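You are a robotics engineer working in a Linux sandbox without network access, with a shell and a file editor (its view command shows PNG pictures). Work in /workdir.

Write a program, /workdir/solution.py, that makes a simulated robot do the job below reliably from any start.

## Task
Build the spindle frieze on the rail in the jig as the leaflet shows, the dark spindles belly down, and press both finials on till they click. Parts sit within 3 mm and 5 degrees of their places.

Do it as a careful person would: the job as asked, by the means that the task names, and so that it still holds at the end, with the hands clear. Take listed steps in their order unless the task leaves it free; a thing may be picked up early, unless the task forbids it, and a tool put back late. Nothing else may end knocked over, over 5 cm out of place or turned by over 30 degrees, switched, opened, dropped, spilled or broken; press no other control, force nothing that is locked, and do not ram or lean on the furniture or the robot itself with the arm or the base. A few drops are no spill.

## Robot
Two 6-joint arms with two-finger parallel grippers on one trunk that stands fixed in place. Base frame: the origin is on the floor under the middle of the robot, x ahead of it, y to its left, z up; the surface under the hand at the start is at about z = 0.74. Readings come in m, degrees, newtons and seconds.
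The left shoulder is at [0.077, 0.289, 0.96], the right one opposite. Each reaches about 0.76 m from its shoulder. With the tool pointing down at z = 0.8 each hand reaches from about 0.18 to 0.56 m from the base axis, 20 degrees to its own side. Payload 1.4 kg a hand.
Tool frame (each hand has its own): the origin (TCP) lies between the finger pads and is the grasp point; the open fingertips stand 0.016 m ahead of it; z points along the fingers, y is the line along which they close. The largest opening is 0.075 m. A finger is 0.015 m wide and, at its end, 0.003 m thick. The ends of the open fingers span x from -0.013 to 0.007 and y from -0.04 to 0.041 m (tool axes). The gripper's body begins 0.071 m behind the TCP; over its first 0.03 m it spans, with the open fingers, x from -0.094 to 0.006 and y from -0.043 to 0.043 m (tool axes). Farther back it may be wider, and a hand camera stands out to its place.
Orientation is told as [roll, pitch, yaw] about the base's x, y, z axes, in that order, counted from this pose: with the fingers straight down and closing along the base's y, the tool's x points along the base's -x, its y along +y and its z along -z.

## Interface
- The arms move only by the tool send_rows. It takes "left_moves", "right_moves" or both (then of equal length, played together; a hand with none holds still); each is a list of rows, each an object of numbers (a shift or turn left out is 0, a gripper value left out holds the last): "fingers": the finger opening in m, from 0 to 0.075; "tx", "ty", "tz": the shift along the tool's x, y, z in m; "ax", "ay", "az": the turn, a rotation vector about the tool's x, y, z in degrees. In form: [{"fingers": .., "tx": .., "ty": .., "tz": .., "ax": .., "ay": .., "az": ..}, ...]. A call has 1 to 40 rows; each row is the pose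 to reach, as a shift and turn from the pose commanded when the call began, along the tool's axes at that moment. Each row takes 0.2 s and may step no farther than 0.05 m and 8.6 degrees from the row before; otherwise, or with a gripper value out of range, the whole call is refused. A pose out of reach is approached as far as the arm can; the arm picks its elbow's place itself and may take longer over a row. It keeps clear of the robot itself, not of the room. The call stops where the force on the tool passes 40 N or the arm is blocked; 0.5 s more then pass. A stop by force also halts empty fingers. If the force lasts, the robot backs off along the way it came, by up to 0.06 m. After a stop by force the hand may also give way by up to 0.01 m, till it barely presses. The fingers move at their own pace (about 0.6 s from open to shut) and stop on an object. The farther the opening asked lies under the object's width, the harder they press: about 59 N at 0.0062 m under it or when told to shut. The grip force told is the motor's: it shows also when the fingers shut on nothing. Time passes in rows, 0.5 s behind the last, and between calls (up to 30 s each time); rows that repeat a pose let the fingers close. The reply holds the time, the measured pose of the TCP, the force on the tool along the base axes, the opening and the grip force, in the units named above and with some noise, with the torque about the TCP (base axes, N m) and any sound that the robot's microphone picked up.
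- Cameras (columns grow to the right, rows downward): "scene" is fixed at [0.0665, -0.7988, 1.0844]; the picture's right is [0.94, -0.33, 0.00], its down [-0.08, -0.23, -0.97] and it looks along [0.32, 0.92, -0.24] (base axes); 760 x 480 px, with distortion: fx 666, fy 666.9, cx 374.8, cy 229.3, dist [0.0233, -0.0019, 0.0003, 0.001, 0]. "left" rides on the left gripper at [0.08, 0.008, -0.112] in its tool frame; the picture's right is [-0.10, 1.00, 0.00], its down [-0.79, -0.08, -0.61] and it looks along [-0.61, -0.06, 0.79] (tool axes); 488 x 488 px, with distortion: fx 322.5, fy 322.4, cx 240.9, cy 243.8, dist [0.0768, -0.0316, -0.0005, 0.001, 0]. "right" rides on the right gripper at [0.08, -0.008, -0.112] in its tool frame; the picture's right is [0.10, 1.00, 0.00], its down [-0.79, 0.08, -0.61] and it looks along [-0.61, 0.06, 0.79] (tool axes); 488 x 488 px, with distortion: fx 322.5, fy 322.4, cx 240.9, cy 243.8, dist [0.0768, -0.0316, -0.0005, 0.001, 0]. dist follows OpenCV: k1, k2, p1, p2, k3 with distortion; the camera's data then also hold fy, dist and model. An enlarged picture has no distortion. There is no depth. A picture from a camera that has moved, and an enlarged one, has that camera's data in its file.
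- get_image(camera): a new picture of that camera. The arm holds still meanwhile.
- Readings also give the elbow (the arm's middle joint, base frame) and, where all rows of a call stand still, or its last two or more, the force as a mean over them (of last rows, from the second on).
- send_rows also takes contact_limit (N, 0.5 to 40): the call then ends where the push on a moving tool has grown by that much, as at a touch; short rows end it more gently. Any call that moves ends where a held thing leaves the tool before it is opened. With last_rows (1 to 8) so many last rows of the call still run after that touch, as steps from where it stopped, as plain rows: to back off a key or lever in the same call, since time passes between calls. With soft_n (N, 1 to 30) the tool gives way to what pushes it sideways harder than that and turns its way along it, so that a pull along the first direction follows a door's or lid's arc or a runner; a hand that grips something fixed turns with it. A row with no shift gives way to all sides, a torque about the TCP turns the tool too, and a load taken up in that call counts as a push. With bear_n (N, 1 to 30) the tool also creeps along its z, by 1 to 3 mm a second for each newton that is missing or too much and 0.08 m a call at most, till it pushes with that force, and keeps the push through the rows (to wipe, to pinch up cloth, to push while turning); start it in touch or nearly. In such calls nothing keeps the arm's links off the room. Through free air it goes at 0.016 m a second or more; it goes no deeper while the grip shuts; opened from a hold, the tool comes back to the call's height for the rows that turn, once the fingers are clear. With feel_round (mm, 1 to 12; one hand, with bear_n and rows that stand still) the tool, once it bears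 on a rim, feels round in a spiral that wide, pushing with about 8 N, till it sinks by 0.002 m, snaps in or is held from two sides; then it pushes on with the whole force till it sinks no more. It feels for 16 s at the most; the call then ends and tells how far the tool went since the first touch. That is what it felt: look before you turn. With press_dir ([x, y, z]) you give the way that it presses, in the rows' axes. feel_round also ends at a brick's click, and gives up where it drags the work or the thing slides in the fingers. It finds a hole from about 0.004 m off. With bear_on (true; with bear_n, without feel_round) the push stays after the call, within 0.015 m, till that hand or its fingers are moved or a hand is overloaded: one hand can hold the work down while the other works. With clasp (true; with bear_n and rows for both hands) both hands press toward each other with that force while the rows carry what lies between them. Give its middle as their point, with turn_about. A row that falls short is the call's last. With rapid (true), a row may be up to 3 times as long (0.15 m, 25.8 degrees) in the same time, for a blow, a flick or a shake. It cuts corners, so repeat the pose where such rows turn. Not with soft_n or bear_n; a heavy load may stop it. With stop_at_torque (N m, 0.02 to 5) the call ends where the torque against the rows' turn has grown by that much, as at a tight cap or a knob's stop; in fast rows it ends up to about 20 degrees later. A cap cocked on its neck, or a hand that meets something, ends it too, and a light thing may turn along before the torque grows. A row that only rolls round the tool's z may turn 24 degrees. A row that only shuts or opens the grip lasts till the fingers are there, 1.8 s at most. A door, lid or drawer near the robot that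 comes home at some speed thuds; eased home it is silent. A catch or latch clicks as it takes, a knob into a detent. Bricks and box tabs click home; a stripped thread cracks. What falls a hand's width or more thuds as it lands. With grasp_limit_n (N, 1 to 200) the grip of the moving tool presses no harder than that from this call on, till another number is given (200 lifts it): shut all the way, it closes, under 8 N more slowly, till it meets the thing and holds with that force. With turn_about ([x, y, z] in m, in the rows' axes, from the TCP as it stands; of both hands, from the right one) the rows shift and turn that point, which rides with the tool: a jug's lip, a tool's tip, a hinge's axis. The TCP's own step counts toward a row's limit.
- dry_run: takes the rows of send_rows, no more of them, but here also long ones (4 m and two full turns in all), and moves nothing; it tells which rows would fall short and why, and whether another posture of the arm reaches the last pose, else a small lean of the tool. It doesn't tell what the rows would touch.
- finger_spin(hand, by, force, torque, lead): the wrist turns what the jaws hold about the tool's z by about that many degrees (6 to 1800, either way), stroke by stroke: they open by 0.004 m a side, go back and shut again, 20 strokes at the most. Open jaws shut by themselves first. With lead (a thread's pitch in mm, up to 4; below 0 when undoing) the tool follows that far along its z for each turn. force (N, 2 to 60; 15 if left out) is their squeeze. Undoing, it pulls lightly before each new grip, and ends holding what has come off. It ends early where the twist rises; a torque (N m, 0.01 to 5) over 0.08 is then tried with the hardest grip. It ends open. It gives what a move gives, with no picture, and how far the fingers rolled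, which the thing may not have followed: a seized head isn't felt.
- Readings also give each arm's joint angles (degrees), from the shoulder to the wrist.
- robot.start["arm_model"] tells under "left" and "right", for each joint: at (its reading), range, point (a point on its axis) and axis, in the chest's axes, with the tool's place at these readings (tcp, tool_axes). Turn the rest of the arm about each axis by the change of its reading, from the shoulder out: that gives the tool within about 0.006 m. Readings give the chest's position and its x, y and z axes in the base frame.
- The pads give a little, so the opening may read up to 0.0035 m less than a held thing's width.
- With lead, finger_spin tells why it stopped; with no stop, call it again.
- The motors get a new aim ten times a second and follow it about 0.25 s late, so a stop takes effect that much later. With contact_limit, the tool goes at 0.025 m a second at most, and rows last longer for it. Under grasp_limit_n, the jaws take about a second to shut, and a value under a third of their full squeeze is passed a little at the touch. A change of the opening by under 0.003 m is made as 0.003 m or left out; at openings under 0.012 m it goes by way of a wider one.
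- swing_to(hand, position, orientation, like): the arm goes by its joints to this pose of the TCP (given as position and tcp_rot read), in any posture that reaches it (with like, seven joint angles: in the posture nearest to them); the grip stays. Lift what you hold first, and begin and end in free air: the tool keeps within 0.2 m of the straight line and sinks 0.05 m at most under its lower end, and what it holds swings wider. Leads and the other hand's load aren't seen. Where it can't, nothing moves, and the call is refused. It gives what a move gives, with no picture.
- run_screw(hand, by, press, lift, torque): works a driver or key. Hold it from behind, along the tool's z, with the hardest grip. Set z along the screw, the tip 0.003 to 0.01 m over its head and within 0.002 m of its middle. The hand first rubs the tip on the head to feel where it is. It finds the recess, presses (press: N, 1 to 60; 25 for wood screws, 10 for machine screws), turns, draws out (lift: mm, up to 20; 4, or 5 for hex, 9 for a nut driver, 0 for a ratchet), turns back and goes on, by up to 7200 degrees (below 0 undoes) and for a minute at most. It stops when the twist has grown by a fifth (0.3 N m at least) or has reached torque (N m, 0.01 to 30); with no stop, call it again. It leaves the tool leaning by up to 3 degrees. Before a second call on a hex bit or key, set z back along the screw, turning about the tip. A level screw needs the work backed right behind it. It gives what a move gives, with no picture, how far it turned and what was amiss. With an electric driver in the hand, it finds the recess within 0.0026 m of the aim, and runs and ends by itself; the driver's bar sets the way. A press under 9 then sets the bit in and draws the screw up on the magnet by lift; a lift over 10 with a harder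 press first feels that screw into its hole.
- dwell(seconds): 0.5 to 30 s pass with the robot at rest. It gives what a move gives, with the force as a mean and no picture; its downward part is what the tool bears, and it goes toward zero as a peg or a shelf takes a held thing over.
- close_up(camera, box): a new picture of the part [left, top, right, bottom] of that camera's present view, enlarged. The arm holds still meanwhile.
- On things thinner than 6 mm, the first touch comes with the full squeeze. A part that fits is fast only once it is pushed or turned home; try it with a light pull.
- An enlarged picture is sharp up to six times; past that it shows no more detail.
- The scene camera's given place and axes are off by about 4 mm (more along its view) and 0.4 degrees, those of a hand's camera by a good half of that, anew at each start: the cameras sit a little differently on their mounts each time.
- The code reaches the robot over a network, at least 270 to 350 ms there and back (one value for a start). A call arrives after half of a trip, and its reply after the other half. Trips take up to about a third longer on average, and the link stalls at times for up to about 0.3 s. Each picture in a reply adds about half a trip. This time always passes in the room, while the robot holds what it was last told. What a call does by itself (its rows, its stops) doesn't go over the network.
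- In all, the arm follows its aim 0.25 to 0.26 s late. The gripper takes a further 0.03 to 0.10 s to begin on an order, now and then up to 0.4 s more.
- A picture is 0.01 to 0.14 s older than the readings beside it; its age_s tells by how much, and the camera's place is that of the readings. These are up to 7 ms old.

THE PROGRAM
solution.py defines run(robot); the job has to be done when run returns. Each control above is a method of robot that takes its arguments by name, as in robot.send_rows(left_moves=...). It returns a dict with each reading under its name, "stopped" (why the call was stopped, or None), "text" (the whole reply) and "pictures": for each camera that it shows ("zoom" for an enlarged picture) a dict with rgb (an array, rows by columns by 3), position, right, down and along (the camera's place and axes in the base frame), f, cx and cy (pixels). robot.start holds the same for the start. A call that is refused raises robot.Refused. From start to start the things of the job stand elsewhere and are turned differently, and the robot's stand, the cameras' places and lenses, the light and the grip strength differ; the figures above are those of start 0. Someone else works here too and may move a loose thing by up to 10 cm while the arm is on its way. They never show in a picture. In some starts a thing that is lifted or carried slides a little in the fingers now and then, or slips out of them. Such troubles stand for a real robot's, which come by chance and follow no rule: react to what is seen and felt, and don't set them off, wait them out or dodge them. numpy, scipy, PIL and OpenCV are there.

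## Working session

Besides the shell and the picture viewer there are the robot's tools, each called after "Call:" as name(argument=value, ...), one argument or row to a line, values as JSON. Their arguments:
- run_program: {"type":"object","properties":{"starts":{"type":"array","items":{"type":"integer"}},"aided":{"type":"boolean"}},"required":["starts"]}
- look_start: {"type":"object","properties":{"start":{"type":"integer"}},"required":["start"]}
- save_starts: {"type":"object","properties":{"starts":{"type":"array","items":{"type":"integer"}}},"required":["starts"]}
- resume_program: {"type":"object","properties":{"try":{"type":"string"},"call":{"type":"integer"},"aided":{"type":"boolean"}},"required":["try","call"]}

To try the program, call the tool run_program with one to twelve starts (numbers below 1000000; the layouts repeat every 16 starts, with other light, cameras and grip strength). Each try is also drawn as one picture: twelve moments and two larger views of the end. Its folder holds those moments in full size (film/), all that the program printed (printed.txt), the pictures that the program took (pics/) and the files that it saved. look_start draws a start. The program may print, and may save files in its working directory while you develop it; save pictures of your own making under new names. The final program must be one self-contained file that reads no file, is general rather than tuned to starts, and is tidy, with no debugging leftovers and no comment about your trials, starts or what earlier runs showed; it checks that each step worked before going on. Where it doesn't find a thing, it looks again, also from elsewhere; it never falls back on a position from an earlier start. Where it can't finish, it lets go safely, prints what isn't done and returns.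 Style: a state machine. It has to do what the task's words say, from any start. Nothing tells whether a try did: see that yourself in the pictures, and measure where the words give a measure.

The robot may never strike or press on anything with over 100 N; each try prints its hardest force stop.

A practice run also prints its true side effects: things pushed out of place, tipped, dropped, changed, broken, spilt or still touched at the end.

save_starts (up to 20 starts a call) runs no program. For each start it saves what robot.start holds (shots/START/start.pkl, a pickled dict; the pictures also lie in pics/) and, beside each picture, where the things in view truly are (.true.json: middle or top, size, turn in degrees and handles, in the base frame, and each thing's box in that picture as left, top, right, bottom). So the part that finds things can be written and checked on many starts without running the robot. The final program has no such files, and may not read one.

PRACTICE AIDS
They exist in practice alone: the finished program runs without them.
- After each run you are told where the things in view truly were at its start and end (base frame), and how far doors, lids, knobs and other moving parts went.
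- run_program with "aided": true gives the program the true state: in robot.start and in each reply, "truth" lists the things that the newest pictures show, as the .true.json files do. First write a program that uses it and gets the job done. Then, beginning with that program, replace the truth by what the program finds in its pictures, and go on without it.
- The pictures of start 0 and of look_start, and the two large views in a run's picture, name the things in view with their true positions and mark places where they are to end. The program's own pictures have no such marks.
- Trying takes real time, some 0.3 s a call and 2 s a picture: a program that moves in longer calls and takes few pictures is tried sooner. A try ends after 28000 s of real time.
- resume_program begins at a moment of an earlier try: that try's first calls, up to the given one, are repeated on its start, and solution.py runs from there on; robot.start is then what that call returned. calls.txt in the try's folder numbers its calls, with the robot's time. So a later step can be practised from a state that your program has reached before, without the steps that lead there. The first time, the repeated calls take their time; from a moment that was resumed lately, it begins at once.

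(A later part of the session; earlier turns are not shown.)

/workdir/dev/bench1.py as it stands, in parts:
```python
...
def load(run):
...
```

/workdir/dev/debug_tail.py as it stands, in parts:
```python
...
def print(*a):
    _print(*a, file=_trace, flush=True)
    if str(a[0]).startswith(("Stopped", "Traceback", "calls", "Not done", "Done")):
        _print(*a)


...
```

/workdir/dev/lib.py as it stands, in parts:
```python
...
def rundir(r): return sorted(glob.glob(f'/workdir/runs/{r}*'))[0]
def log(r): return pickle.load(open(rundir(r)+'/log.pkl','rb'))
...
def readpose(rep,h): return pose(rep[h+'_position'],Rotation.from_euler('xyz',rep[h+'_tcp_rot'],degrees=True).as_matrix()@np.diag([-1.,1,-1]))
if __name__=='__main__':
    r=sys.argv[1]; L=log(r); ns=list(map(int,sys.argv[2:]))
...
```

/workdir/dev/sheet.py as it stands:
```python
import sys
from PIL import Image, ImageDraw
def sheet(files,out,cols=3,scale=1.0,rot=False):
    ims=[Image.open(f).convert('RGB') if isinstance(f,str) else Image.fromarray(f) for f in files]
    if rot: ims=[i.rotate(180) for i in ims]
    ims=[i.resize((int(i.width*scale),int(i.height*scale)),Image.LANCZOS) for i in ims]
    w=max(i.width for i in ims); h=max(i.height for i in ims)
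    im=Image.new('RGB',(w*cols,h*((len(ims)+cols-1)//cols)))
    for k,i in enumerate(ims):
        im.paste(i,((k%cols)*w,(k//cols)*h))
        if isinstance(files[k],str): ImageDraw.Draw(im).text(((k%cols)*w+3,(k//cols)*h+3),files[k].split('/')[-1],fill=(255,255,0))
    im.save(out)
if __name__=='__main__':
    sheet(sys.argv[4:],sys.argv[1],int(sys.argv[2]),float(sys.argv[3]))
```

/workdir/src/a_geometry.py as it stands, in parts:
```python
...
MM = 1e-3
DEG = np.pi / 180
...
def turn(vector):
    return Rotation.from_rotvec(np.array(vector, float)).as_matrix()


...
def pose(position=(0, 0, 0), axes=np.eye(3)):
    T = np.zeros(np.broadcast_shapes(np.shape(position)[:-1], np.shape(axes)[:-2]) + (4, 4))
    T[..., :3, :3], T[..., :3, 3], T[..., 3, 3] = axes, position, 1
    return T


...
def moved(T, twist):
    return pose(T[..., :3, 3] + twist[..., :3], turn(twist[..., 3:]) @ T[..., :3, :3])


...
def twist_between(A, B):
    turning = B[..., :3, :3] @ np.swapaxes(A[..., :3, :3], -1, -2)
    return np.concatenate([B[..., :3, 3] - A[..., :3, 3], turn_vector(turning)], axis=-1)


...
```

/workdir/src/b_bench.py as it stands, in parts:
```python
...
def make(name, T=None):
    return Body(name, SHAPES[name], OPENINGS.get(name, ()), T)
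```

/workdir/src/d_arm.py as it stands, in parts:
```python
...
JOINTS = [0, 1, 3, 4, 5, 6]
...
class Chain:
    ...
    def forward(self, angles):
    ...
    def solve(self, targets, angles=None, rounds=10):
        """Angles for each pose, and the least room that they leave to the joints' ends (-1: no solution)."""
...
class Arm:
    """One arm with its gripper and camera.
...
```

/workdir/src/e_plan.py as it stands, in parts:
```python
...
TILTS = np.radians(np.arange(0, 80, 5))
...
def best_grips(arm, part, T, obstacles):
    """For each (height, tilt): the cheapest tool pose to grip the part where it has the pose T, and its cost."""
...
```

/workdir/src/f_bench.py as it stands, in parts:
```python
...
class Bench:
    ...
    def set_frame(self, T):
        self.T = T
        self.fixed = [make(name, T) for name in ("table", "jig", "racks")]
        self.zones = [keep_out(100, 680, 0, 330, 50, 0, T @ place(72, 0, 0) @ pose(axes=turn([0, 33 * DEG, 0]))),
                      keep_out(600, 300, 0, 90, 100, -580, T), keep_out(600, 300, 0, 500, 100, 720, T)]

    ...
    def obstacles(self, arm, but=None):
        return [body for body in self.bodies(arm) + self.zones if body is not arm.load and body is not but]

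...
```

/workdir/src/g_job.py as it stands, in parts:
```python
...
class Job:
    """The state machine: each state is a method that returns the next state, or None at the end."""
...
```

```bash
cd /workdir && for s in 0 7 9; do echo == $s; sed -n '/^post at/,$p' runs/010_start$s/trace.txt; done; grep -c "not placed" runs/010*/trace.txt
```

```text
== 0
post at +156 mm along the rail right cost 17 tilt 30 direct
  grip 0.0272 59.0 [-0.8 -0.2 -0.4]
  lifted 0.7678571428571429 0.0272
  align 0.95 [  4.   -0.6 -11. ] [-0.2  0.4  0.4]
  align 0.94 [0.7 4.2 1. ] [0.9 0.2 0.3]
  align 0.96 [1.7 2.5 1.7] [-0.  -0.2 -0. ]
  align 0.91 [-0.1  2.6  0.3] [0.1 0.1 0.1]
  align 0.94 [-1.   1.4 -1.2] [-0.3  0.3 -0.1]
  align 0.92 [-1.3  0.9 -1.5] [-0.3  0.2 -0.3]
  align 0.93 [-1.1  0.8 -1.5] [-0.2  0.2 -0.5]
  align 0.96 [0.4 1.3 1.4] [ 0.   0.1 -0. ]
  down None [-3.1 -1.6 -0.4] t: 259.4
  in 0.91 [ 0.1  0.7 -0.5] [ 0.3 -0.  -0.2]
  released 0.91 [-0.4 -0.2  0.6] [0.5 0.1 0.9]
post at -156 mm along the rail right cost 3 tilt 15 direct
  grip 0.0272 58.7 [-1.1  0.1  0.4]
  lifted 0.7931034482758621 0.0272
  align 0.63 [ 0.1 -1.6 -8.3] [-0.4 -0.2 -0.2]
  align 0.63 [-0.  -1.6 -0.6] [-0.5 -0.1  0.2]
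  align 0.62 [ 0.3 -0.4  0.1] [0.  0.1 0.2]
  down None [0.4 0.3 3.2] t: 291.7
  in 0.49 [ 0.8 -0.  -1.1] [0.  0.3 0.2]
  released 0.69 [2.2 0.  0.2] [-0.1 -1.8  0.3]
top rail at +0 mm along the rail left cost 7 tilt 15 direct
  grip 0.0356 58.9 [ 0.2 -0.1  0.5]
  lifted 1.0 0.0356
   !! camera not placed, picture 191 21 0.76
   observer 0.94
  align 0.99 [ -2.1   0.5 -10.2] [ 0.2 -0.5 -0.4]
   !! camera not placed, picture 194 15 0.87
   observer 0.93
  align 0.99 [-0.2 -0.8 -0.2] [-0.  -0.7  0.1]
   !! camera not placed, picture 197 16 0.81
   observer 0.91
  align 0.99 [-0.2 -0.4 -0.1] [ 0.  -0.2  0.1]
   !! camera not placed, picture 200 17 0.59
   observer 0.93
  align 0.98 [-1.1  1.1 -0.6] [ 0.2 -0.1  0.2]
   !! camera not placed, picture 203 17 0.65
   observer 0.96
  align 0.98 [-1.3  1.  -0.5] [ 0.2 -0.1  0.2]
   !! camera not placed, picture 206 18 0.56
   observer 0.92
  align 0.98 [-0.7  1.5 -0.6] [ 0.2 -0.1  0.2]
   !! camera not placed, picture 209 17 0.65
   observer 0.89
  align 0.98 [0.  1.2 0.1] [ 0.1 -0.2  0.2]
   !! camera not placed, picture 212 16 0.69
   observer 0.92
  align 0.98 [0.1 1.3 0.1] [ 0.1 -0.3  0.2]
  down None [-2.9  2.2  2.1] t: 358.9
   !! camera not placed, picture 216 4 1.0
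   observer 0.92
  in 1.0 [-0.5  0.4 -0.7] [-0.2  0.1 -0.1]
   !! camera not placed, picture 220 31 0.87
  released 0.97 [-1.6  0.9 -0.7] [-0.6 -0.  -0.1]
finial at +156 mm along the rail left cost 20 tilt 40 direct
  grip 0.0238 59.3 [-1.2  3.4  1. ]
  lifted 0.8484848484848485 0.0238
  align 0.97 [  2.5   0.9 -10.1] [-0.1 -0.7 -0. ]
  align 0.88 [-1.   0.5 -2.1] [ 0.2  0.7 -0. ]
  align 0.91 [-0.4  0.1 -1.3] [ 0.   0.2 -0. ]
  down None [0.8 0.4 3.8] t: 400.1
  press None [ 1.   0.7 10.6] t: 403.4
left_position: [0.432, 0.1418, 0.9228]
left_tcp_rot: [2.4, -48.1, -31.1]
left_force: [-0.9, 1.5, 10.9]
left_mean force: [-1.15, 1.19, 11.63]
left_wrist_torque: [0.04, 0.22, 0.01]
left_grip_width: 0.0238
left_grip_force: 59.3
left_joint angles: [21.9, 1.5, 0.0, 127.5, 3.1, 85.5, -6.2]
left_elbow: [0.0849, 0.29, 1.2238]
right_position: [0.2842, -0.3516, 1.02]
right_tcp_rot: [0.9, -6.5, -3.6]
right_force: [0.2, 1.2, -0.6]
right_mean force: [-0.13, -0.12, -0.14]
right_wrist_torque: [0.01, -0.03, -0.01]
right_grip_width: 0.0452
right_grip_force: 0.0
right_joint angles: [-12.6, -4.7, 0.0, 99.2, 79.3, 88.1, -9.0]
right_elbow: [0.0579, -0.3, 1.223]
left joints allow a turn about the tool's z of: [110.0, -130.0]
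chest position: [0.0, -0.0001, 0.9601]
chest axes: [[1.0, 0.0, 0.0002], [0.0, 1.0, 0.0], [-0.0002, 0.0, 1.0]]
   !! camera not placed, picture 239 795 0.23
  in 0.92 [-23.5   6.5  -0.3] [-1.7 -0.9 -0.5]
  released 0.39 [-19.7  10.5   2.9] [-3.4  0.8 -0.5]
Stopped: not in
calls 242 real 308 cpu 55
== 7
post at +156 mm along the rail right cost 33 tilt 15 stopover
  grip 0.0272 57.9 [-1.2 -0.7  0.2]
  lifted 0.7647058823529411 0.0272
  align 0.95 [-0.3  2.  -9.3] [0.3 0.2 0.4]
  align 0.93 [ 1.1  0.1 -0.4] [-0.5 -0.1  0.1]
  align 0.94 [ 0.1  0.9 -0.4] [-0.   0.1 -0. ]
  down None [3.6 0.9 2.9] t: 288.6
  in 0.98 [ 0.4 -0.   0.1] [ 0.1  0.1 -0.4]
  released 0.97 [0.5 0.  0.2] [-0.3 -0.2 -0.9]
post at +156 mm along the rail left cost 11 tilt 25 direct
  grip 0.0272 57.8 [ 3.  -3.4  2.7]
  lifted 0.8676470588235294 0.0272
  align 0.86 [ 1.7 -0.1 -8. ] [-0.2 -0.8 -0.3]
  align 0.85 [ 0.7  0.1 -0.6] [-0.1 -0.4 -0. ]
  down None [1.3 0.3 6.9] t: 340.4
  in 0.71 [ 0.5 -0.1 -0.6] [ 0.  -0.2  0.2]
  released 0.8 [ 0.  -0.1 -0.2] [0.1 0.5 0.2]
post at -156 mm along the rail right cost 4 tilt 15 direct
  grip 0.0272 57.8 [-1.9 -0.3  0.5]
  lifted 0.65625 0.0272
  align 0.6 [-0.2  0.1 -7.6] [-0.1 -0.2 -0.3]
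  align 0.64 [-0.9  0.9 -0.5] [ 0.2 -0.   0.1]
  align 0.66 [-0.4 -0.2 -0.5] [ 0.1  0.  -0.1]
  down None [-1.3  0.   1.6] t: 380.6
  in 0.66 [-1.9 -0.6  0.3] [ 0.1  0.2 -0.5]
  released 0.77 [ 0.   0.  -0.2] [-0.2  0.  -0.2]
top rail at +0 mm along the rail right cost 8 tilt 20 direct
  grip 0.0355 57.8 [-0.4 -2.6  0.9]
  lifted 1.0 0.0355
   !! camera not placed, picture 237 40 1.0
   observer 0.97
  align 1.0 [ 0.2  2.7 -9. ] [0.1 0.1 0.2]
   !! camera not placed, picture 240 39 0.77
   observer 0.99
  align 1.0 [0.5 1.3 0.5] [ 0.2 -0.1  0. ]
   !! camera not placed, picture 243 39 0.74
   observer 0.99
  align 1.0 [ 0.1 -0.1  0. ] [ 0.1  0.1 -0. ]
  down None [5.8 4.  4.9] t: 422.7
   !! camera not placed, picture 246 23 0.65
   observer 0.99
  in 0.99 [ 1.1 -0.9 -0.2] [-0.1  0.2 -0.1]
  released 0.98 [-0.4 -0.8 -3. ] [ 1.1  0.1 -0.2]
Stopped: not in
calls 250 real 308 cpu 54
== 9
post at +156 mm along the rail right cost 3 tilt 15 direct
  grip 0.0272 51.8 [ 1.3 -0.6  2.1]
  lifted 0.8045977011494253 0.0272
  align 0.96 [ 0.4  1.6 -9.5] [-0.   0.3  0.2]
  align 0.98 [0.8 4.2 2.5] [ 2.   0.2 -0.1]
  align 0.95 [0.8 2.6 2.1] [ 0.4 -0.2 -0.1]
  align 0.97 [-1.4  0.2  0.4] [-0.9  0.   0.1]
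  align 0.97 [-2.6  1.6 -0.3] [-0.3  0.1  0.2]
  align 0.93 [-0.9  2.   0.5] [1. 0. 0.]
  align 0.95 [1.3 2.4 2.4] [ 0.9 -0.3 -0.3]
  align 1.0 [ 0.5 -1.9  0. ] [-1.3 -0.  -0.1]
  down None [5.5 8.9 4.4] t: 295.1
  in 0.89 [ 0.3  1.5 -0. ] [ 1.2 -0.5  0.2]
  released 0.93 [ 0.2 -0.   0.4] [0.1 0.  0.4]
post at -156 mm along the rail right cost 3 tilt 15 direct
  grip 0.0272 51.4 [-2.4  0.4 -0.7]
  lifted 0.7441860465116279 0.0272
  align 0.67 [ 0.4  1.4 -8.7] [ 0.1 -0.4  0.2]
  align 0.71 [ 0.8 -0.  -0. ] [-0.1 -0.2 -0. ]
  down None [-1.4  0.3  6.6] t: 328.3
  in 0.52 [ 0.6 -0.1 -0.9] [-0.  -0.1  0. ]
  released 0.86 [ 0.1 -0.3 -0.2] [-0.1  0.1 -0.4]
Stopped: no hand can take the top rail to its place
calls 195 real 243 cpu 45
runs/010_start0/trace.txt:11
runs/010_start7/trace.txt:4
runs/010_start9/trace.txt:0
```

View /workdir/runs/010_start0/film.png

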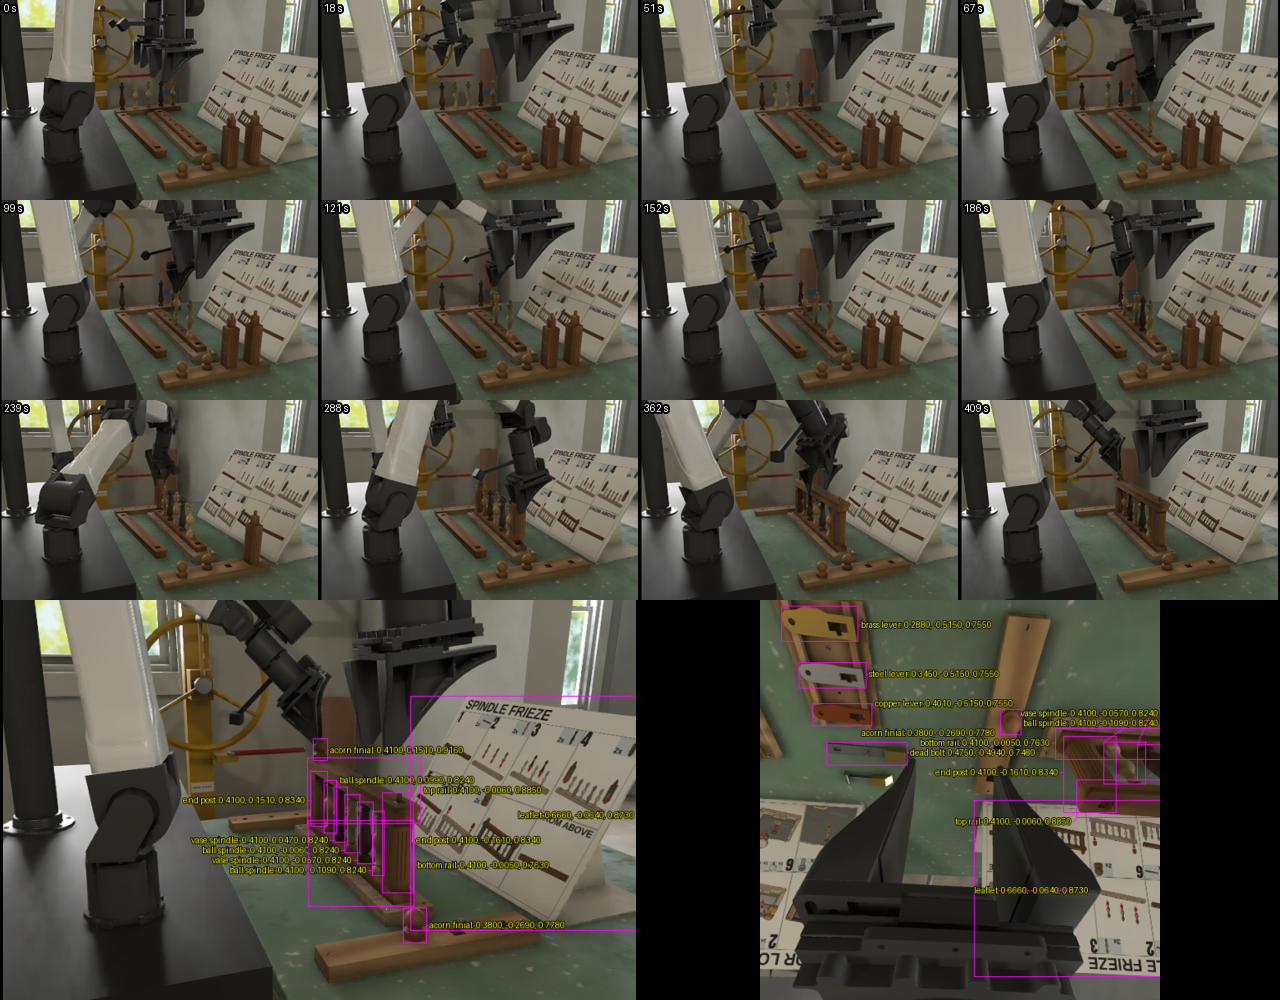

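```bash
cd /workdir && cat > dev/t20.py <<'E'
from lib import *
L=log(sys.argv[1]); a,b=int(sys.argv[2]),int(sys.argv[3])
st=pickle.load(open('/workdir/shots/%d/start.pkl'%(int(sys.argv[1].split('start')[1])%16),'rb'))
class R: start=st
arms={s:Arm(R,s) for s in('left','right')}
cmd={s:readpose(st,s) for s in arms}
for e in L:
    if e['kind']=='call' and e['name']=='send_rows':
        kw=e['kw']; h='left' if 'left_moves' in kw else 'right'; rows=kw[h+'_moves']; r=e['reply']; row=rows[-1]
        cmd[h]=cmd[h]@pose([row.get(k,0) for k in('tx','ty','tz')],turn(np.radians([row.get(k,0) for k in('ax','ay','az')])))
        rd=readpose(r,h)
        if r['stopped']: cmd[h]=rd
        if a<=e['n']<=b:
            ch=arms[h].chain; q=np.radians(r[h+'_joint angles'])[JOINTS]
            T,J=ch.forward(q[None]); tw=twist_between(rd,cmd[h]); 
            qc=ch.solve(moved(T,tw[None]),q[None],8)[0][0]
            F=np.r_[r.get(h+'_mean force',r[h+'_force']),r[h+'_wrist_torque']]
            print(e['n'],h[0],len(rows),'t',r['t'],'cmd-read',tw[:3]/MM,tw[3:]/DEG,'q',q/DEG,'dq',(qc-q)/DEG,'tau',-J[0].T@F,'F',F[:3])
E
python3 dev/t20.py 010_start9 138 178; echo; python3 dev/t20.py 010_start0 226 242
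```

```text
138 l 3 t 231.6 cmd-read [ 1.94 -0.51  0.53] [-0.51 -0.82 -0.06] q [44.9 31.  85.2 48.4 87.9  0.1] dq [-0.05 -0.51  0.75 -1.17  0.18 -0.17] tau [-0.05 -0.49 -0.51 -0.21  0.01 -0.  ] F [-0.6   0.46 -1.07]
140 l 3 t 233.9 cmd-read [ 1.57 -0.05  0.32] [-0.51 -0.79 -0.04] q [44.8 31.  85.1 48.4 87.9  0.1] dq [-0.07 -0.61  0.96 -1.26  0.16 -0.15] tau [-0.11 -0.41 -0.61 -0.34  0.03 -0.04] F [-1.18  0.73 -0.79]
142 l 8 t 237.2 cmd-read [ 2.61 -1.26 -1.72] [-0.49 -0.66 -0.01] q [44.8 31.6 87.3 45.6 87.9  0.1] dq [-0.08 -0.03  0.54 -1.32  0.09 -0.12] tau [-0.11  0.3   0.38  0.14  0.05 -0.03] F [ 0.37 -0.79  0.74]
144 l 3 t 239.8 cmd-read [ 3.01 -1.46 -1.32] [-0.49 -0.66  0.09] q [44.9 31.6 87.4 45.6 87.9  0.1] dq [-0.1   0.03  0.34 -1.19  0.11 -0.04] tau [-0.05  0.27  0.38  0.18  0.05 -0.04] F [ 0.48 -0.73  0.59]
145 l 6 t 241.8 cmd-read [ 0.72 -0.89  1.86] [-0.53 -0.78 -0.1 ] q [44.7 27.  84.5 53.  87.9  0. ] dq [ 0.09 -0.68  0.66 -0.9   0.16 -0.06] tau [ 0.08 -0.58 -0.34  0.03 -0.02  0.02] F [ 0.3   0.   -1.51]
147 l 15 t 246.7 cmd-read [-0.57  0.14 -2.7 ] [-0.51 -0.77 -0.21] q [-14.9  -5.8 100.2  77.7  86.6 -14.2] dq [-0.52 -0.75  1.26 -1.09 -0.79 -0.63] tau [ 0.16 -0.25 -0.76 -0.42 -0.12 -0.05] F [-1.82 -0.05 -1.68]
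148 r 8 t 249.3 cmd-read [ 2.71 -0.79 -0.43] [-0.03 -0.07 -0.32] q [ -5.    4.5 118.9  38.7  87.7  -5.6] dq [-0.08  0.55 -0.48 -0.15  0.1   0.22] tau [ 0.15  0.36  0.27 -0.   -0.08  0.04] F [-0.31 -0.53  1.23]
150 r 6 t 252.1 cmd-read [ 1.61  0.72 -0.18] [-0.04 -0.19 -0.24] q [ -5.   11.4 121.7  29.   87.7  -5.5] dq [ 0.18  0.18 -0.14 -0.24  0.16  0.39] tau [ 0.11  0.17 -0.01 -0.13 -0.08  0.05] F [-0.58 -0.39  0.85]
152 r 3 t 254.5 cmd-read [ 2.01  0.62 -0.18] [ 0.05  0.12 -0.21] q [ -4.9  11.1 122.1  28.6  87.8  -5.5] dq [ 0.13  0.5  -0.58  0.19  0.07  0.33] tau [ 0.11  0.58  0.91  0.34 -0.06  0.02] F [ 1.58 -0.46  1.71]
153 r 6 t 256.6 cmd-read [1.95 0.32 2.02] [ 0.11 -0.16 -0.17] q [ -4.9   8.6 119.4  33.8  87.8  -5.6] dq [ 0.03  0.08 -0.58  0.33 -0.06  0.22] tau [ 0.09 -0.65 -0.53 -0.05 -0.02  0.02] F [ 0.12 -0.34 -2.15]
155 r 40 t 271.1 cmd-read [2.88 2.68 2.71] [-0.02 -0.4   0.24] q [ 71.8  42.6  47.3  62.6 108.6 -26. ] dq [-0.12  1.21 -2.58  1.09  0.17 -0.53] tau [ 0.51 -1.09 -1.6  -1.24 -0.05 -0.15] F [-1.4 -4.9 -2.7]
156 r 10 t 274.0 cmd-read [1.2  2.19 1.82] [0.12 0.1  0.11] q [ 54.1  49.4  53.1  61.9  80.3 -35.3] dq [-0.02  0.84 -1.92  1.06 -0.17 -0.08] tau [-0.02 -0.76 -0.93 -0.61  0.02 -0.04] F [-1.46 -2.05 -1.32]
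158 r 5 t 276.7 cmd-read [1.8  2.82 2.53] [0.18 0.15 0.21] q [ 54.   49.7  55.1  59.8  80.3 -35.4] dq [-0.06  1.06 -2.47  1.39 -0.29 -0.2 ] tau [-0.13  0.43  0.85  0.73 -0.    0.09] F [1.54 2.55 0.41]
160 r 3 t 279.0 cmd-read [1.93 2.76 2.9 ] [ 0.79 -0.11  0.1 ] q [ 53.4  48.6  57.1  58.2  79.2 -35.5] dq [-0.12  0.12 -0.76 -0.03 -0.43 -0.11] tau [-0.12  0.23  1.29  1.35  0.03  0.13] F [ 3.1   4.71 -0.41]
162 r 3 t 281.2 cmd-read [0.68 1.96 1.63] [ 0.43  0.01 -0.05] q [ 53.3  48.6  56.8  58.2  79.2 -35.6] dq [-0.02  0.15 -0.59  0.08 -0.24  0.11] tau [-0.24 -0.74 -1.11 -0.84  0.06 -0.12] F [-2.34 -2.34 -1.  ]
164 r 3 t 283.5 cmd-read [1.07 1.63 1.03] [-0.02  0.12  0.  ] q [ 53.6  49.3  55.4  59.4  79.6 -35.5] dq [-0.02  0.76 -1.61  0.93 -0.09  0.01] tau [-0.3  -0.91 -1.53 -1.22  0.1  -0.14] F [-3.37 -3.68 -1.14]
166 r 3 t 285.8 cmd-read [0.73 1.79 1.12] [-0.11  0.17  0.22] q [ 53.8  49.4  55.3  59.4  79.7 -35.3] dq [ 0.03  0.91 -1.91  1.23 -0.12 -0.17] tau [ 0.07 -0.09 -0.1  -0.05 -0.01  0.05] F [ 0.06 -0.33 -0.17]
168 r 3 t 288.1 cmd-read [1.64 2.62 2.79] [ 0.76 -0.15  0.14] q [ 53.7  48.9  56.6  58.5  79.3 -35.3] dq [-0.09  0.03 -0.59 -0.12 -0.39 -0.13] tau [ 0.11  0.44  1.38  1.34 -0.02  0.16] F [3.37 4.31 0.  ]
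170 r 3 t 290.4 cmd-read [0.84 1.46 1.73] [ 0.37 -0.06 -0.08] q [ 53.5  48.2  57.4  57.6  78.9 -35.3] dq [-0.04  0.06 -0.44  0.03 -0.16  0.09] tau [-0.14 -0.71 -0.68 -0.35  0.02 -0.04] F [-0.93 -0.83 -1.25]
172 r 3 t 292.7 cmd-read [0.62 0.18 1.24] [-0.17 -0.27 -0.09] q [ 53.5  49.9  54.4  59.9  79.2 -35.3] dq [ 0.07  0.12 -0.51  0.35  0.35  0.06] tau [-0.23 -1.01 -1.64 -1.29  0.08 -0.14] F [-3.41 -3.99 -1.33]
173 r 8 t 295.1 cmd-read [2.14 2.21 0.53] [ 0.3  -0.25  0.05] q [ 53.5  50.1  57.6  56.6  79.2 -35.2] dq [-0.04  0.44 -0.88  0.06 -0.   -0.09] tau [ 0.05  2.42  2.69  1.58 -0.05  0.18] F [3.79 5.06 3.97]
175 r 3 t 297.7 cmd-read [1.44 1.51 0.83] [ 0.1  -0.06  0.11] q [ 53.5  50.   57.8  56.2  79.2 -35.2] dq [-0.04  0.5  -1.07  0.49 -0.05 -0.14] tau [ 0.07  0.86  1.4   1.08 -0.05  0.1 ] F [2.62 3.48 0.98]
176 r 6 t 299.8 cmd-read [0.99 1.32 3.27] [0.16 0.08 0.07] q [ 52.7  46.6  54.6  62.9  79.1 -36. ] dq [-0.06  0.51 -1.62  1.05 -0.19 -0.08] tau [-0.27 -0.54 -0.21  0.11  0.07 -0.04] F [-0.18  0.8  -1.25]
178 r 30 t 309.3 cmd-read [ 1.86  0.09 -1.96] [-0.03  0.58  0.2 ] q [ -4.4  17.5 102.4  41.3  87.8  -4.5] dq [ 0.07  0.99 -0.95  0.54  0.03 -0.15] tau [-0.12 -0.34 -0.92 -0.58  0.04 -0.01] F [-2.45  0.47 -0.66]

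226 l 3 t 378.5 cmd-read [ 0.48 -0.93  1.9 ] [ 0.13  0.29 -0.27] q [68.8 67.1 50.8 19.6 95.7  6.8] dq [-0.11  0.42 -1.41  1.2  -0.42 -0.13] tau [-0.17  0.45  0.75  0.59  0.05 -0.04] F [ 0.82 -2.75 -0.04]
228 l 3 t 381.0 cmd-read [ 0.68 -0.03  0.9 ] [ 0.19 -0.02  0.  ] q [68.7 67.2 50.2 20.2 95.2  6.7] dq [-0.04  0.21 -0.71  0.66  0.04 -0.08] tau [-0.06 -0.42 -0.86 -0.72  0.01  0.02] F [-1.44  3.34  0.31]
229 l 6 t 383.0 cmd-read [ 0.43 -1.05  3.17] [-0.3  -0.07 -0.06] q [68.6 65.4 48.6 23.8 95.2  6.7] dq [-0.02 -0.16 -0.27  0.12 -0.09 -0.03] tau [ 0.12 -0.69 -0.06  0.25 -0.02  0.01] F [ 0.99 -1.86 -1.64]
231 l 31 t 391.7 cmd-read [ 1.02 -0.29  0.93] [-0.3  -0.16 -0.15] q [ 22.3  -2.7 121.9  19.1  85.3  -5.9] dq [-0.17  0.01 -0.08 -0.18 -0.38 -0.09] tau [-0.26 -0.43 -0.97 -0.59  0.11 -0.03] F [-2.08  0.18 -1.01]
233 l 5 t 394.4 cmd-read [ 0.41 -0.2  -0.66] [-0.16 -0.21 -0.32] q [ 22.1  -1.9 123.4  16.4  85.3  -6. ] dq [-0.11  0.    0.29 -0.52 -0.34 -0.27] tau [-0.12  0.35  0.36  0.13  0.04 -0.02] F [-0.14 -0.34  0.97]
235 l 3 t 396.8 cmd-read [ 0.35 -0.24 -0.16] [-0.12  0.37 -0.24] q [ 22.1  -1.6 123.   16.9  85.3  -6. ] dq [-0.17  0.31 -0.41  0.41 -0.46 -0.14] tau [-0.   -0.27 -0.95 -0.59 -0.02 -0.  ] F [-2.35  0.98 -0.66]
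237 l 8 t 400.1 cmd-read [-2.64  0.34 -1.6 ] [ 0.07  0.67 -0.2 ] q [ 22.    0.  125.4  12.3  85.3  -6. ] dq [-0.02 -0.02  0.07  0.61 -0.28 -0.04] tau [0.01 1.51 1.19 0.26 0.04 0.03] F [-1.09  0.6   4.43]
238 l 12 t 403.4 cmd-read [-18.8    5.46 -18.43] [ 1.71  5.45 -0.34] q [ 21.9   1.5 127.5   3.1  85.5  -6.2] dq [ 0.05  0.59  0.57  4.52 -0.52  0.12] tau [ 0.27  4.19  3.71  1.22 -0.02 -0.02] F [-1.15  1.19 11.63]
240 l 3 t 406.1 cmd-read [-13.9    4.06 -12.93] [ 1.38  4.25 -0.17] q [ 21.9   1.6 128.2   3.5  85.3  -6.2] dq [ 0.07  0.53  0.05  3.87 -0.29  0.14] tau [ 0.4   2.41  2.19  0.8  -0.07 -0.04] F [-0.24  1.11  6.45]
241 l 6 t 408.1 cmd-read [0.6  0.75 1.09] [ 0.05 -0.03 -0.17] q [ 21.1  -8.2 129.5  12.1  84.7  -6.6] dq [-0.21 -0.01 -0.26  0.29 -0.24 -0.31] tau [-0.1  -0.14  0.12  0.14  0.04 -0.01] F [ 0.86 -0.69 -0.43]
```

```bash
cd /workdir && python3 dev/lib.py 010_start0 236 239 242 216
```

```text
Traceback (most recent call last):
  File "/workdir/dev/lib.py", line 34, in <module>
    k=len(ns); sheet([overlay(r,n,L,s=1.5 if k<=4 else 1.0,crop=(0,0,488,400)) for n in ns],'/workdir/pics/a.png',2 if k<=4 else 3)
                      ~~~~~~~^^^^^^^^^^^^^^^^^^^^^^^^^^^^^^^^^^^^^^^^^^^^^^^^^
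  File "/workdir/dev/lib.py", line 13, in overlay
    L=L or log(r); rgb=pic(r,n)['rgb']; im=cv2.resize(np.clip(rgb*gain,0,255).astype(np.uint8),None,fx=s,fy=s,interpolation=cv2.INTER_CUBIC)
                       ~~~^^^^^
  File "/workdir/dev/lib.py", line 10, in pic
    f=[f for f in glob.glob(rundir(r)+f'/pics/{n:03d}_*.png') if 'scene' not in f][0]
      ~~~~~~~~~~~~~~~~~~~~~~~~~~~~~~~~~~~~~~~~~~~~~~~~~~~~~~~~~~~~~~~~~~~~~~~~~~~~^^^
IndexError: list index out of range
```

View /workdir/pics/a.png

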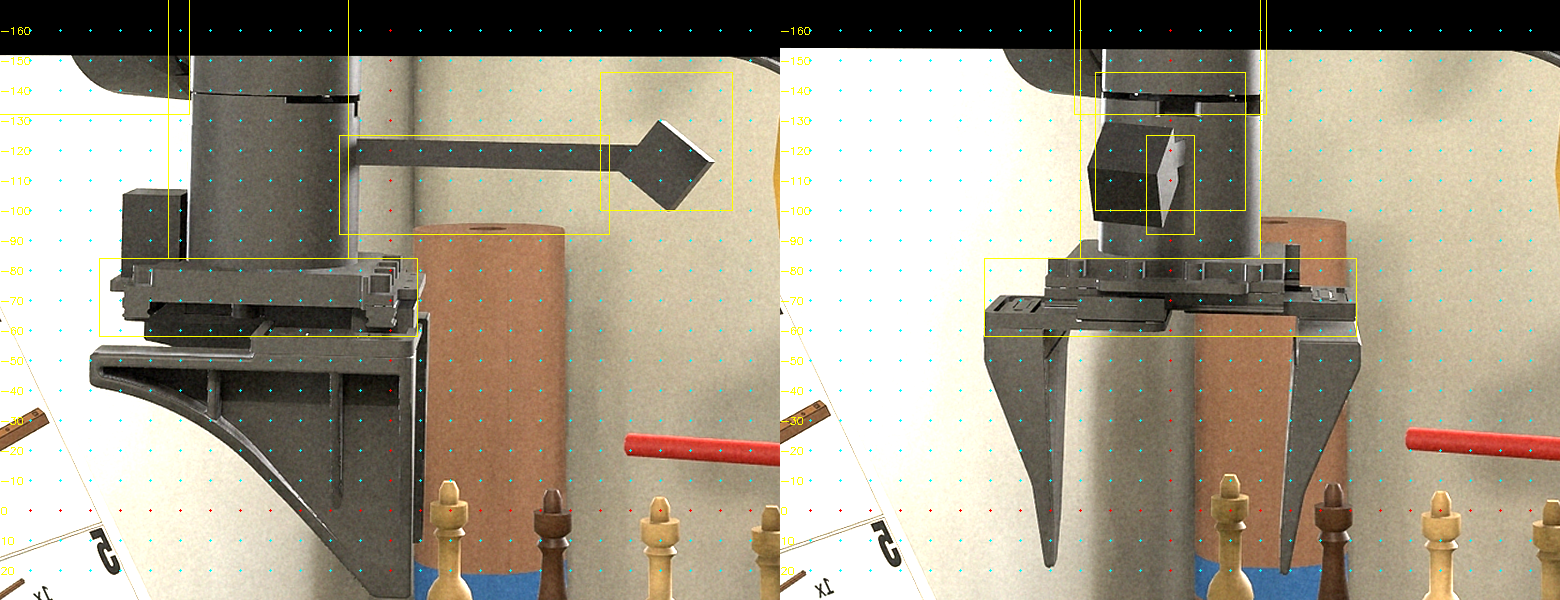

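```bash
cd /workdir && ls runs/010_start0 runs/010_start0/film; ls runs/010_start0/pics/*.png | wc -l; ls runs/010_start0/pics/*.png | tail -20 | xargs -n1 basename | tr '\n' ' '; tail -12 runs/010_start0/calls.txt | cut -c1-200; du -sh runs; df -h /workdir | tail -1
```

```text
runs/010_start0:
calls.txt
film
film.png
log.pkl
pics
printed.txt
solution.py
trace.txt

runs/010_start0/film:
00_0s.png
01_18s.png
02_51s.png
03_67s.png
04_99s.png
05_121s.png
06_152s.png
07_186s.png
08_239s.png
09_288s.png
10_362s.png
11_409s.png
114
236_left.png 238_right.png 240_left.png 241_right.png 243_left.png 244_right.png 246_left.png 247_right.png 250_left.png 251_right.png 255_left.png 258_left.png 260_left.png 262_left.png 266_left.png 268_left.png 270_left.png 272_left.png 276_left.png 279_left.png 231 391.7 s send_rows
232 392.0 s get_image
233 394.4 s send_rows
234 394.7 s get_image
235 396.8 s send_rows
236 397.1 s get_image
237 400.1 s send_rows
238 403.4 s send_rows
239 403.8 s get_image
240 406.1 s send_rows
241 408.1 s send_rows
242 408.5 s get_image
419M	runs
/dev/vda        252G  1.9G   80G   3% /
```

```bash
cd /workdir && python3 - <<'E'
p='dev/lib.py'; s=open(p).read()
s=s.replace("""    f=[f for f in glob.glob(rundir(r)+f'/pics/{n:03d}_*.png') if 'scene' not in f][0]
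""","""    calls=[int(l.split()[0]) for l in open(rundir(r)+'/calls.txt') if l.split() and l.split()[-1] in('get_image','close_up')]
    fs=[f for f in sorted(glob.glob(rundir(r)+'/pics/*.png'),key=lambda f:int(os.path.basename(f).split('_')[0])) if not os.path.basename(f).startswith('000')]
    f=fs[calls.index(n)]; assert len(fs)==len(calls),(len(fs),len(calls))
""")
open(p,'w').write(s)
E
ls runs/010_start0/pics | head -12; python3 dev/lib.py 010_start0 236 239 242 216
```

```text
000_left.json
000_left.png
000_right.json
000_right.png
000_scene.json
000_scene.png
006_left.json
006_left.png
009_left.json
009_left.png
011_left.json
011_left.png
```

View /workdir/pics/a.png

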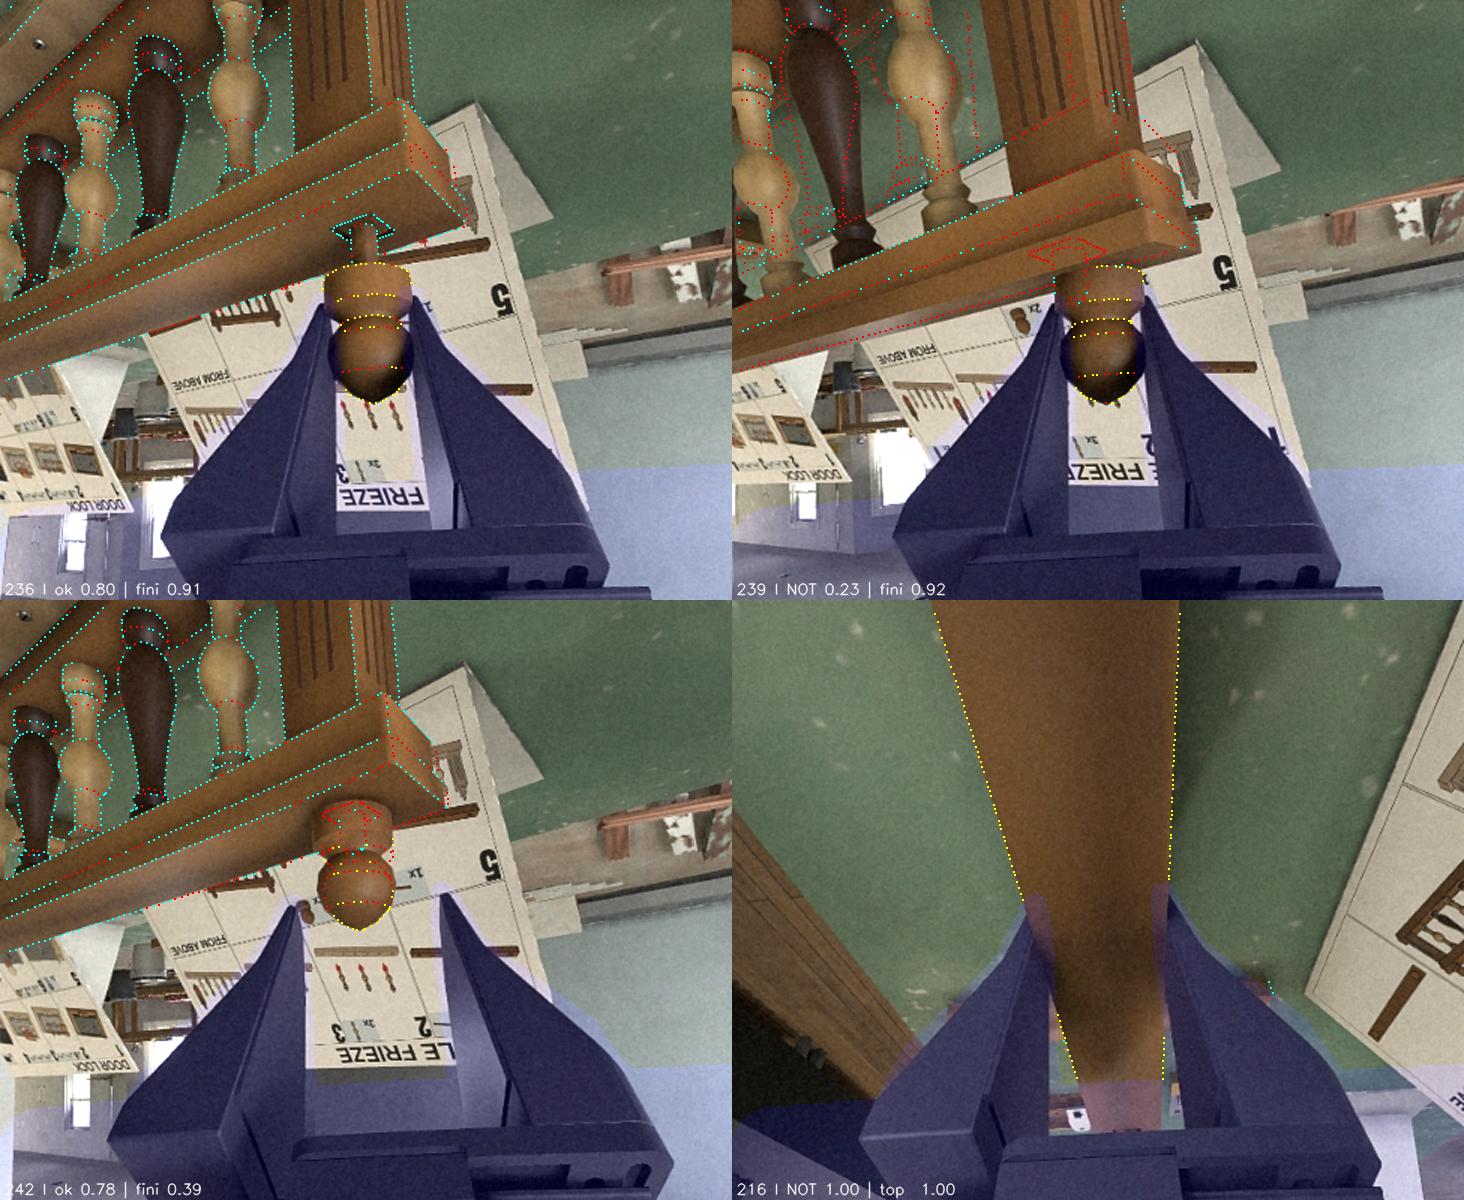

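```bash
cd /workdir && cat > dev/t21.py <<'E'
from lib import *
# best pressing grips for each layout
for k in [0,1,2,4,6,9,11,13,14]:
    class R: start=pickle.load(open(f'/workdir/shots/{k}/start.pkl','rb'))
    tr=json.load(open(glob.glob(f'/workdir/shots/{k}/pics/*scene*.true.json')[0])); tr=tr if isinstance(tr,list) else tr.get('things',tr)
    c=[t for t in tr if t['name']=='bottom rail'][0]['centre']
    job=Job(R); b=job.bench; b.set_frame(pose((c[0],c[1],.74)))
    b.parts=[make(s.name,b.T@s.offset) for s in job.seats[:8]]
    out=f'{k} {c[:2]}'
    for seat in job.seats[8:]:
        part=make('finial',b.T@seat.offset)
        for arm in job.arms:
            tools,cost=best_grips(arm,part,part.T,[o for o in b.obstacles(arm) if o.name!='hand'])
            ok=np.isfinite(cost)
            if ok.any():
                q,_=arm.chain.solve(tools[ok]); J=arm.chain.forward(q)[1]; lev=np.hypot(J[:,2,3],J[:,2,4])
                i=lev.argmin(); out+=f" | {seat.offset[1,3]:+.2f} {arm.side[0]} tilt {TILTS[ok][i]/DEG:.0f} lever {lev[i]/MM:.0f}"
    print(out)
E
python3 dev/t21.py; python3 - <<'E'
import json,glob
for k in range(16):
    tr=json.load(open(glob.glob(f'/workdir/shots/{k}/pics/*scene*.true.json')[0])); tr=tr if isinstance(tr,list) else tr.get('things',tr)
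    print(k,[(t['centre'][:2],[v for kk,v in t.items() if 'turn' in kk or 'yaw' in kk]) for t in tr if t['name'] in('top rail',)])
E
```

```text
0 [0.41, -0.005] | +0.16 l tilt 10 lever 2 | +0.16 r tilt 35 lever 96 | -0.16 l tilt 35 lever 101 | -0.16 r tilt 10 lever 2
1 [0.46, -0.005] | +0.16 l tilt 10 lever 2 | +0.16 r tilt 40 lever 121 | -0.16 l tilt 40 lever 120 | -0.16 r tilt 10 lever 2
0 [([0.291, 0.031], [96.0])]
1 [([0.357, -0.05], [89.0])]
2 [([0.394, -0.03], [-100.0])]
3 [([0.425, -0.03], [82.0])]
4 [([0.382, -0.065], [72.0])]
5 [([0.286, -0.112], [-91.0])]
6 [([0.403, 0.144], [103.0])]
7 [([0.295, 0.025], [80.0])]
8 [([0.317, 0.104], [-85.0])]
9 [([0.236, -0.009], [-88.0])]
10 [([0.259, 0.0], [99.0])]
11 [([0.232, 0.073], [-79.0])]
12 [([0.277, 0.127], [-85.0])]
13 [([0.333, -0.147], [-104.0])]
14 [([0.372, 0.031], [-92.0])]
15 [([0.379, -0.025], [-98.0])]Traceback (most recent call last):
  File "/workdir/dev/t21.py", line 6, in <module>
    c=[t for t in tr if t['name']=='bottom rail'][0]['centre']
      ~~~~~~~~~~~~~~~~~~~~~~~~~~~~~~~~~~~~~~~~~~~^^^
IndexError: list index out of range
```

```bash
cd /workdir && cat >> dev/lib.py <<'E'
E
python3 - <<'E'
p='/workdir/dev/lib.py'; s=open(p).read()
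s=s.replace("if __name__","""LAYOUT={0:(.41,-.005),1:(.46,-.005),2:(.51,-.055),3:(.51,-.055),4:(.51,-.005),15:(.51,-.005),5:(.46,.045),6:(.51,.095),7:(.41,.045),8:(.46,.095),9:(.36,-.055),10:(.36,-.005),11:(.36,.095),12:(.41,.095),13:(.46,-.105),14:(.51,.045)}
def offline(k):
    class R: start=pickle.load(open(f'/workdir/shots/{k}/start.pkl','rb'))
    job=Job(R); job.bench.set_frame(pose((*LAYOUT[k],.74))); return job
if __name__""")
open(p,'w').write(s)
p='/workdir/dev/t21.py'; s=open(p).read()
a=s.index("    class R"); b=s.index("    b.parts")
s=s[:a]+"    job=offline(k); b=job.bench; c=LAYOUT[k]\n"+s[b:]
open(p,'w').write(s)
E
python3 dev/t21.py
```

```text
0 (0.41, -0.005) | +0.16 l tilt 10 lever 2 | +0.16 r tilt 35 lever 96 | -0.16 l tilt 35 lever 101 | -0.16 r tilt 10 lever 2
1 (0.46, -0.005) | +0.16 l tilt 10 lever 2 | +0.16 r tilt 40 lever 121 | -0.16 l tilt 40 lever 120 | -0.16 r tilt 10 lever 2
2 (0.51, -0.055) | +0.16 l tilt 15 lever 20 | +0.16 r tilt 40 lever 121 | -0.16 l tilt 55 lever 171 | -0.16 r tilt 10 lever 2
4 (0.51, -0.005) | +0.16 l tilt 15 lever 20 | +0.16 r tilt 45 lever 139 | -0.16 l tilt 50 lever 156 | -0.16 r tilt 10 lever 2
6 (0.51, 0.095) | +0.16 l tilt 10 lever 2 | +0.16 r tilt 65 lever 198 | -0.16 l tilt 35 lever 101 | -0.16 r tilt 20 lever 41
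9 (0.36, -0.055) | +0.16 l tilt 10 lever 2 | +0.16 r tilt 20 lever 41 | -0.16 l tilt 35 lever 102 | -0.16 r tilt 10 lever 2
11 (0.36, 0.095) | +0.16 l tilt 10 lever 2 | +0.16 r tilt 45 lever 139 | -0.16 l tilt 10 lever 2 | -0.16 r tilt 10 lever 2
13 (0.46, -0.105) | +0.16 l tilt 10 lever 2 | +0.16 r tilt 25 lever 62 | -0.16 l tilt 60 lever 185 | -0.16 r tilt 10 lever 2
14 (0.51, 0.045) | +0.16 l tilt 10 lever 2 | +0.16 r tilt 55 lever 171 | -0.16 l tilt 40 lever 121 | -0.16 r tilt 15 lever 20
```

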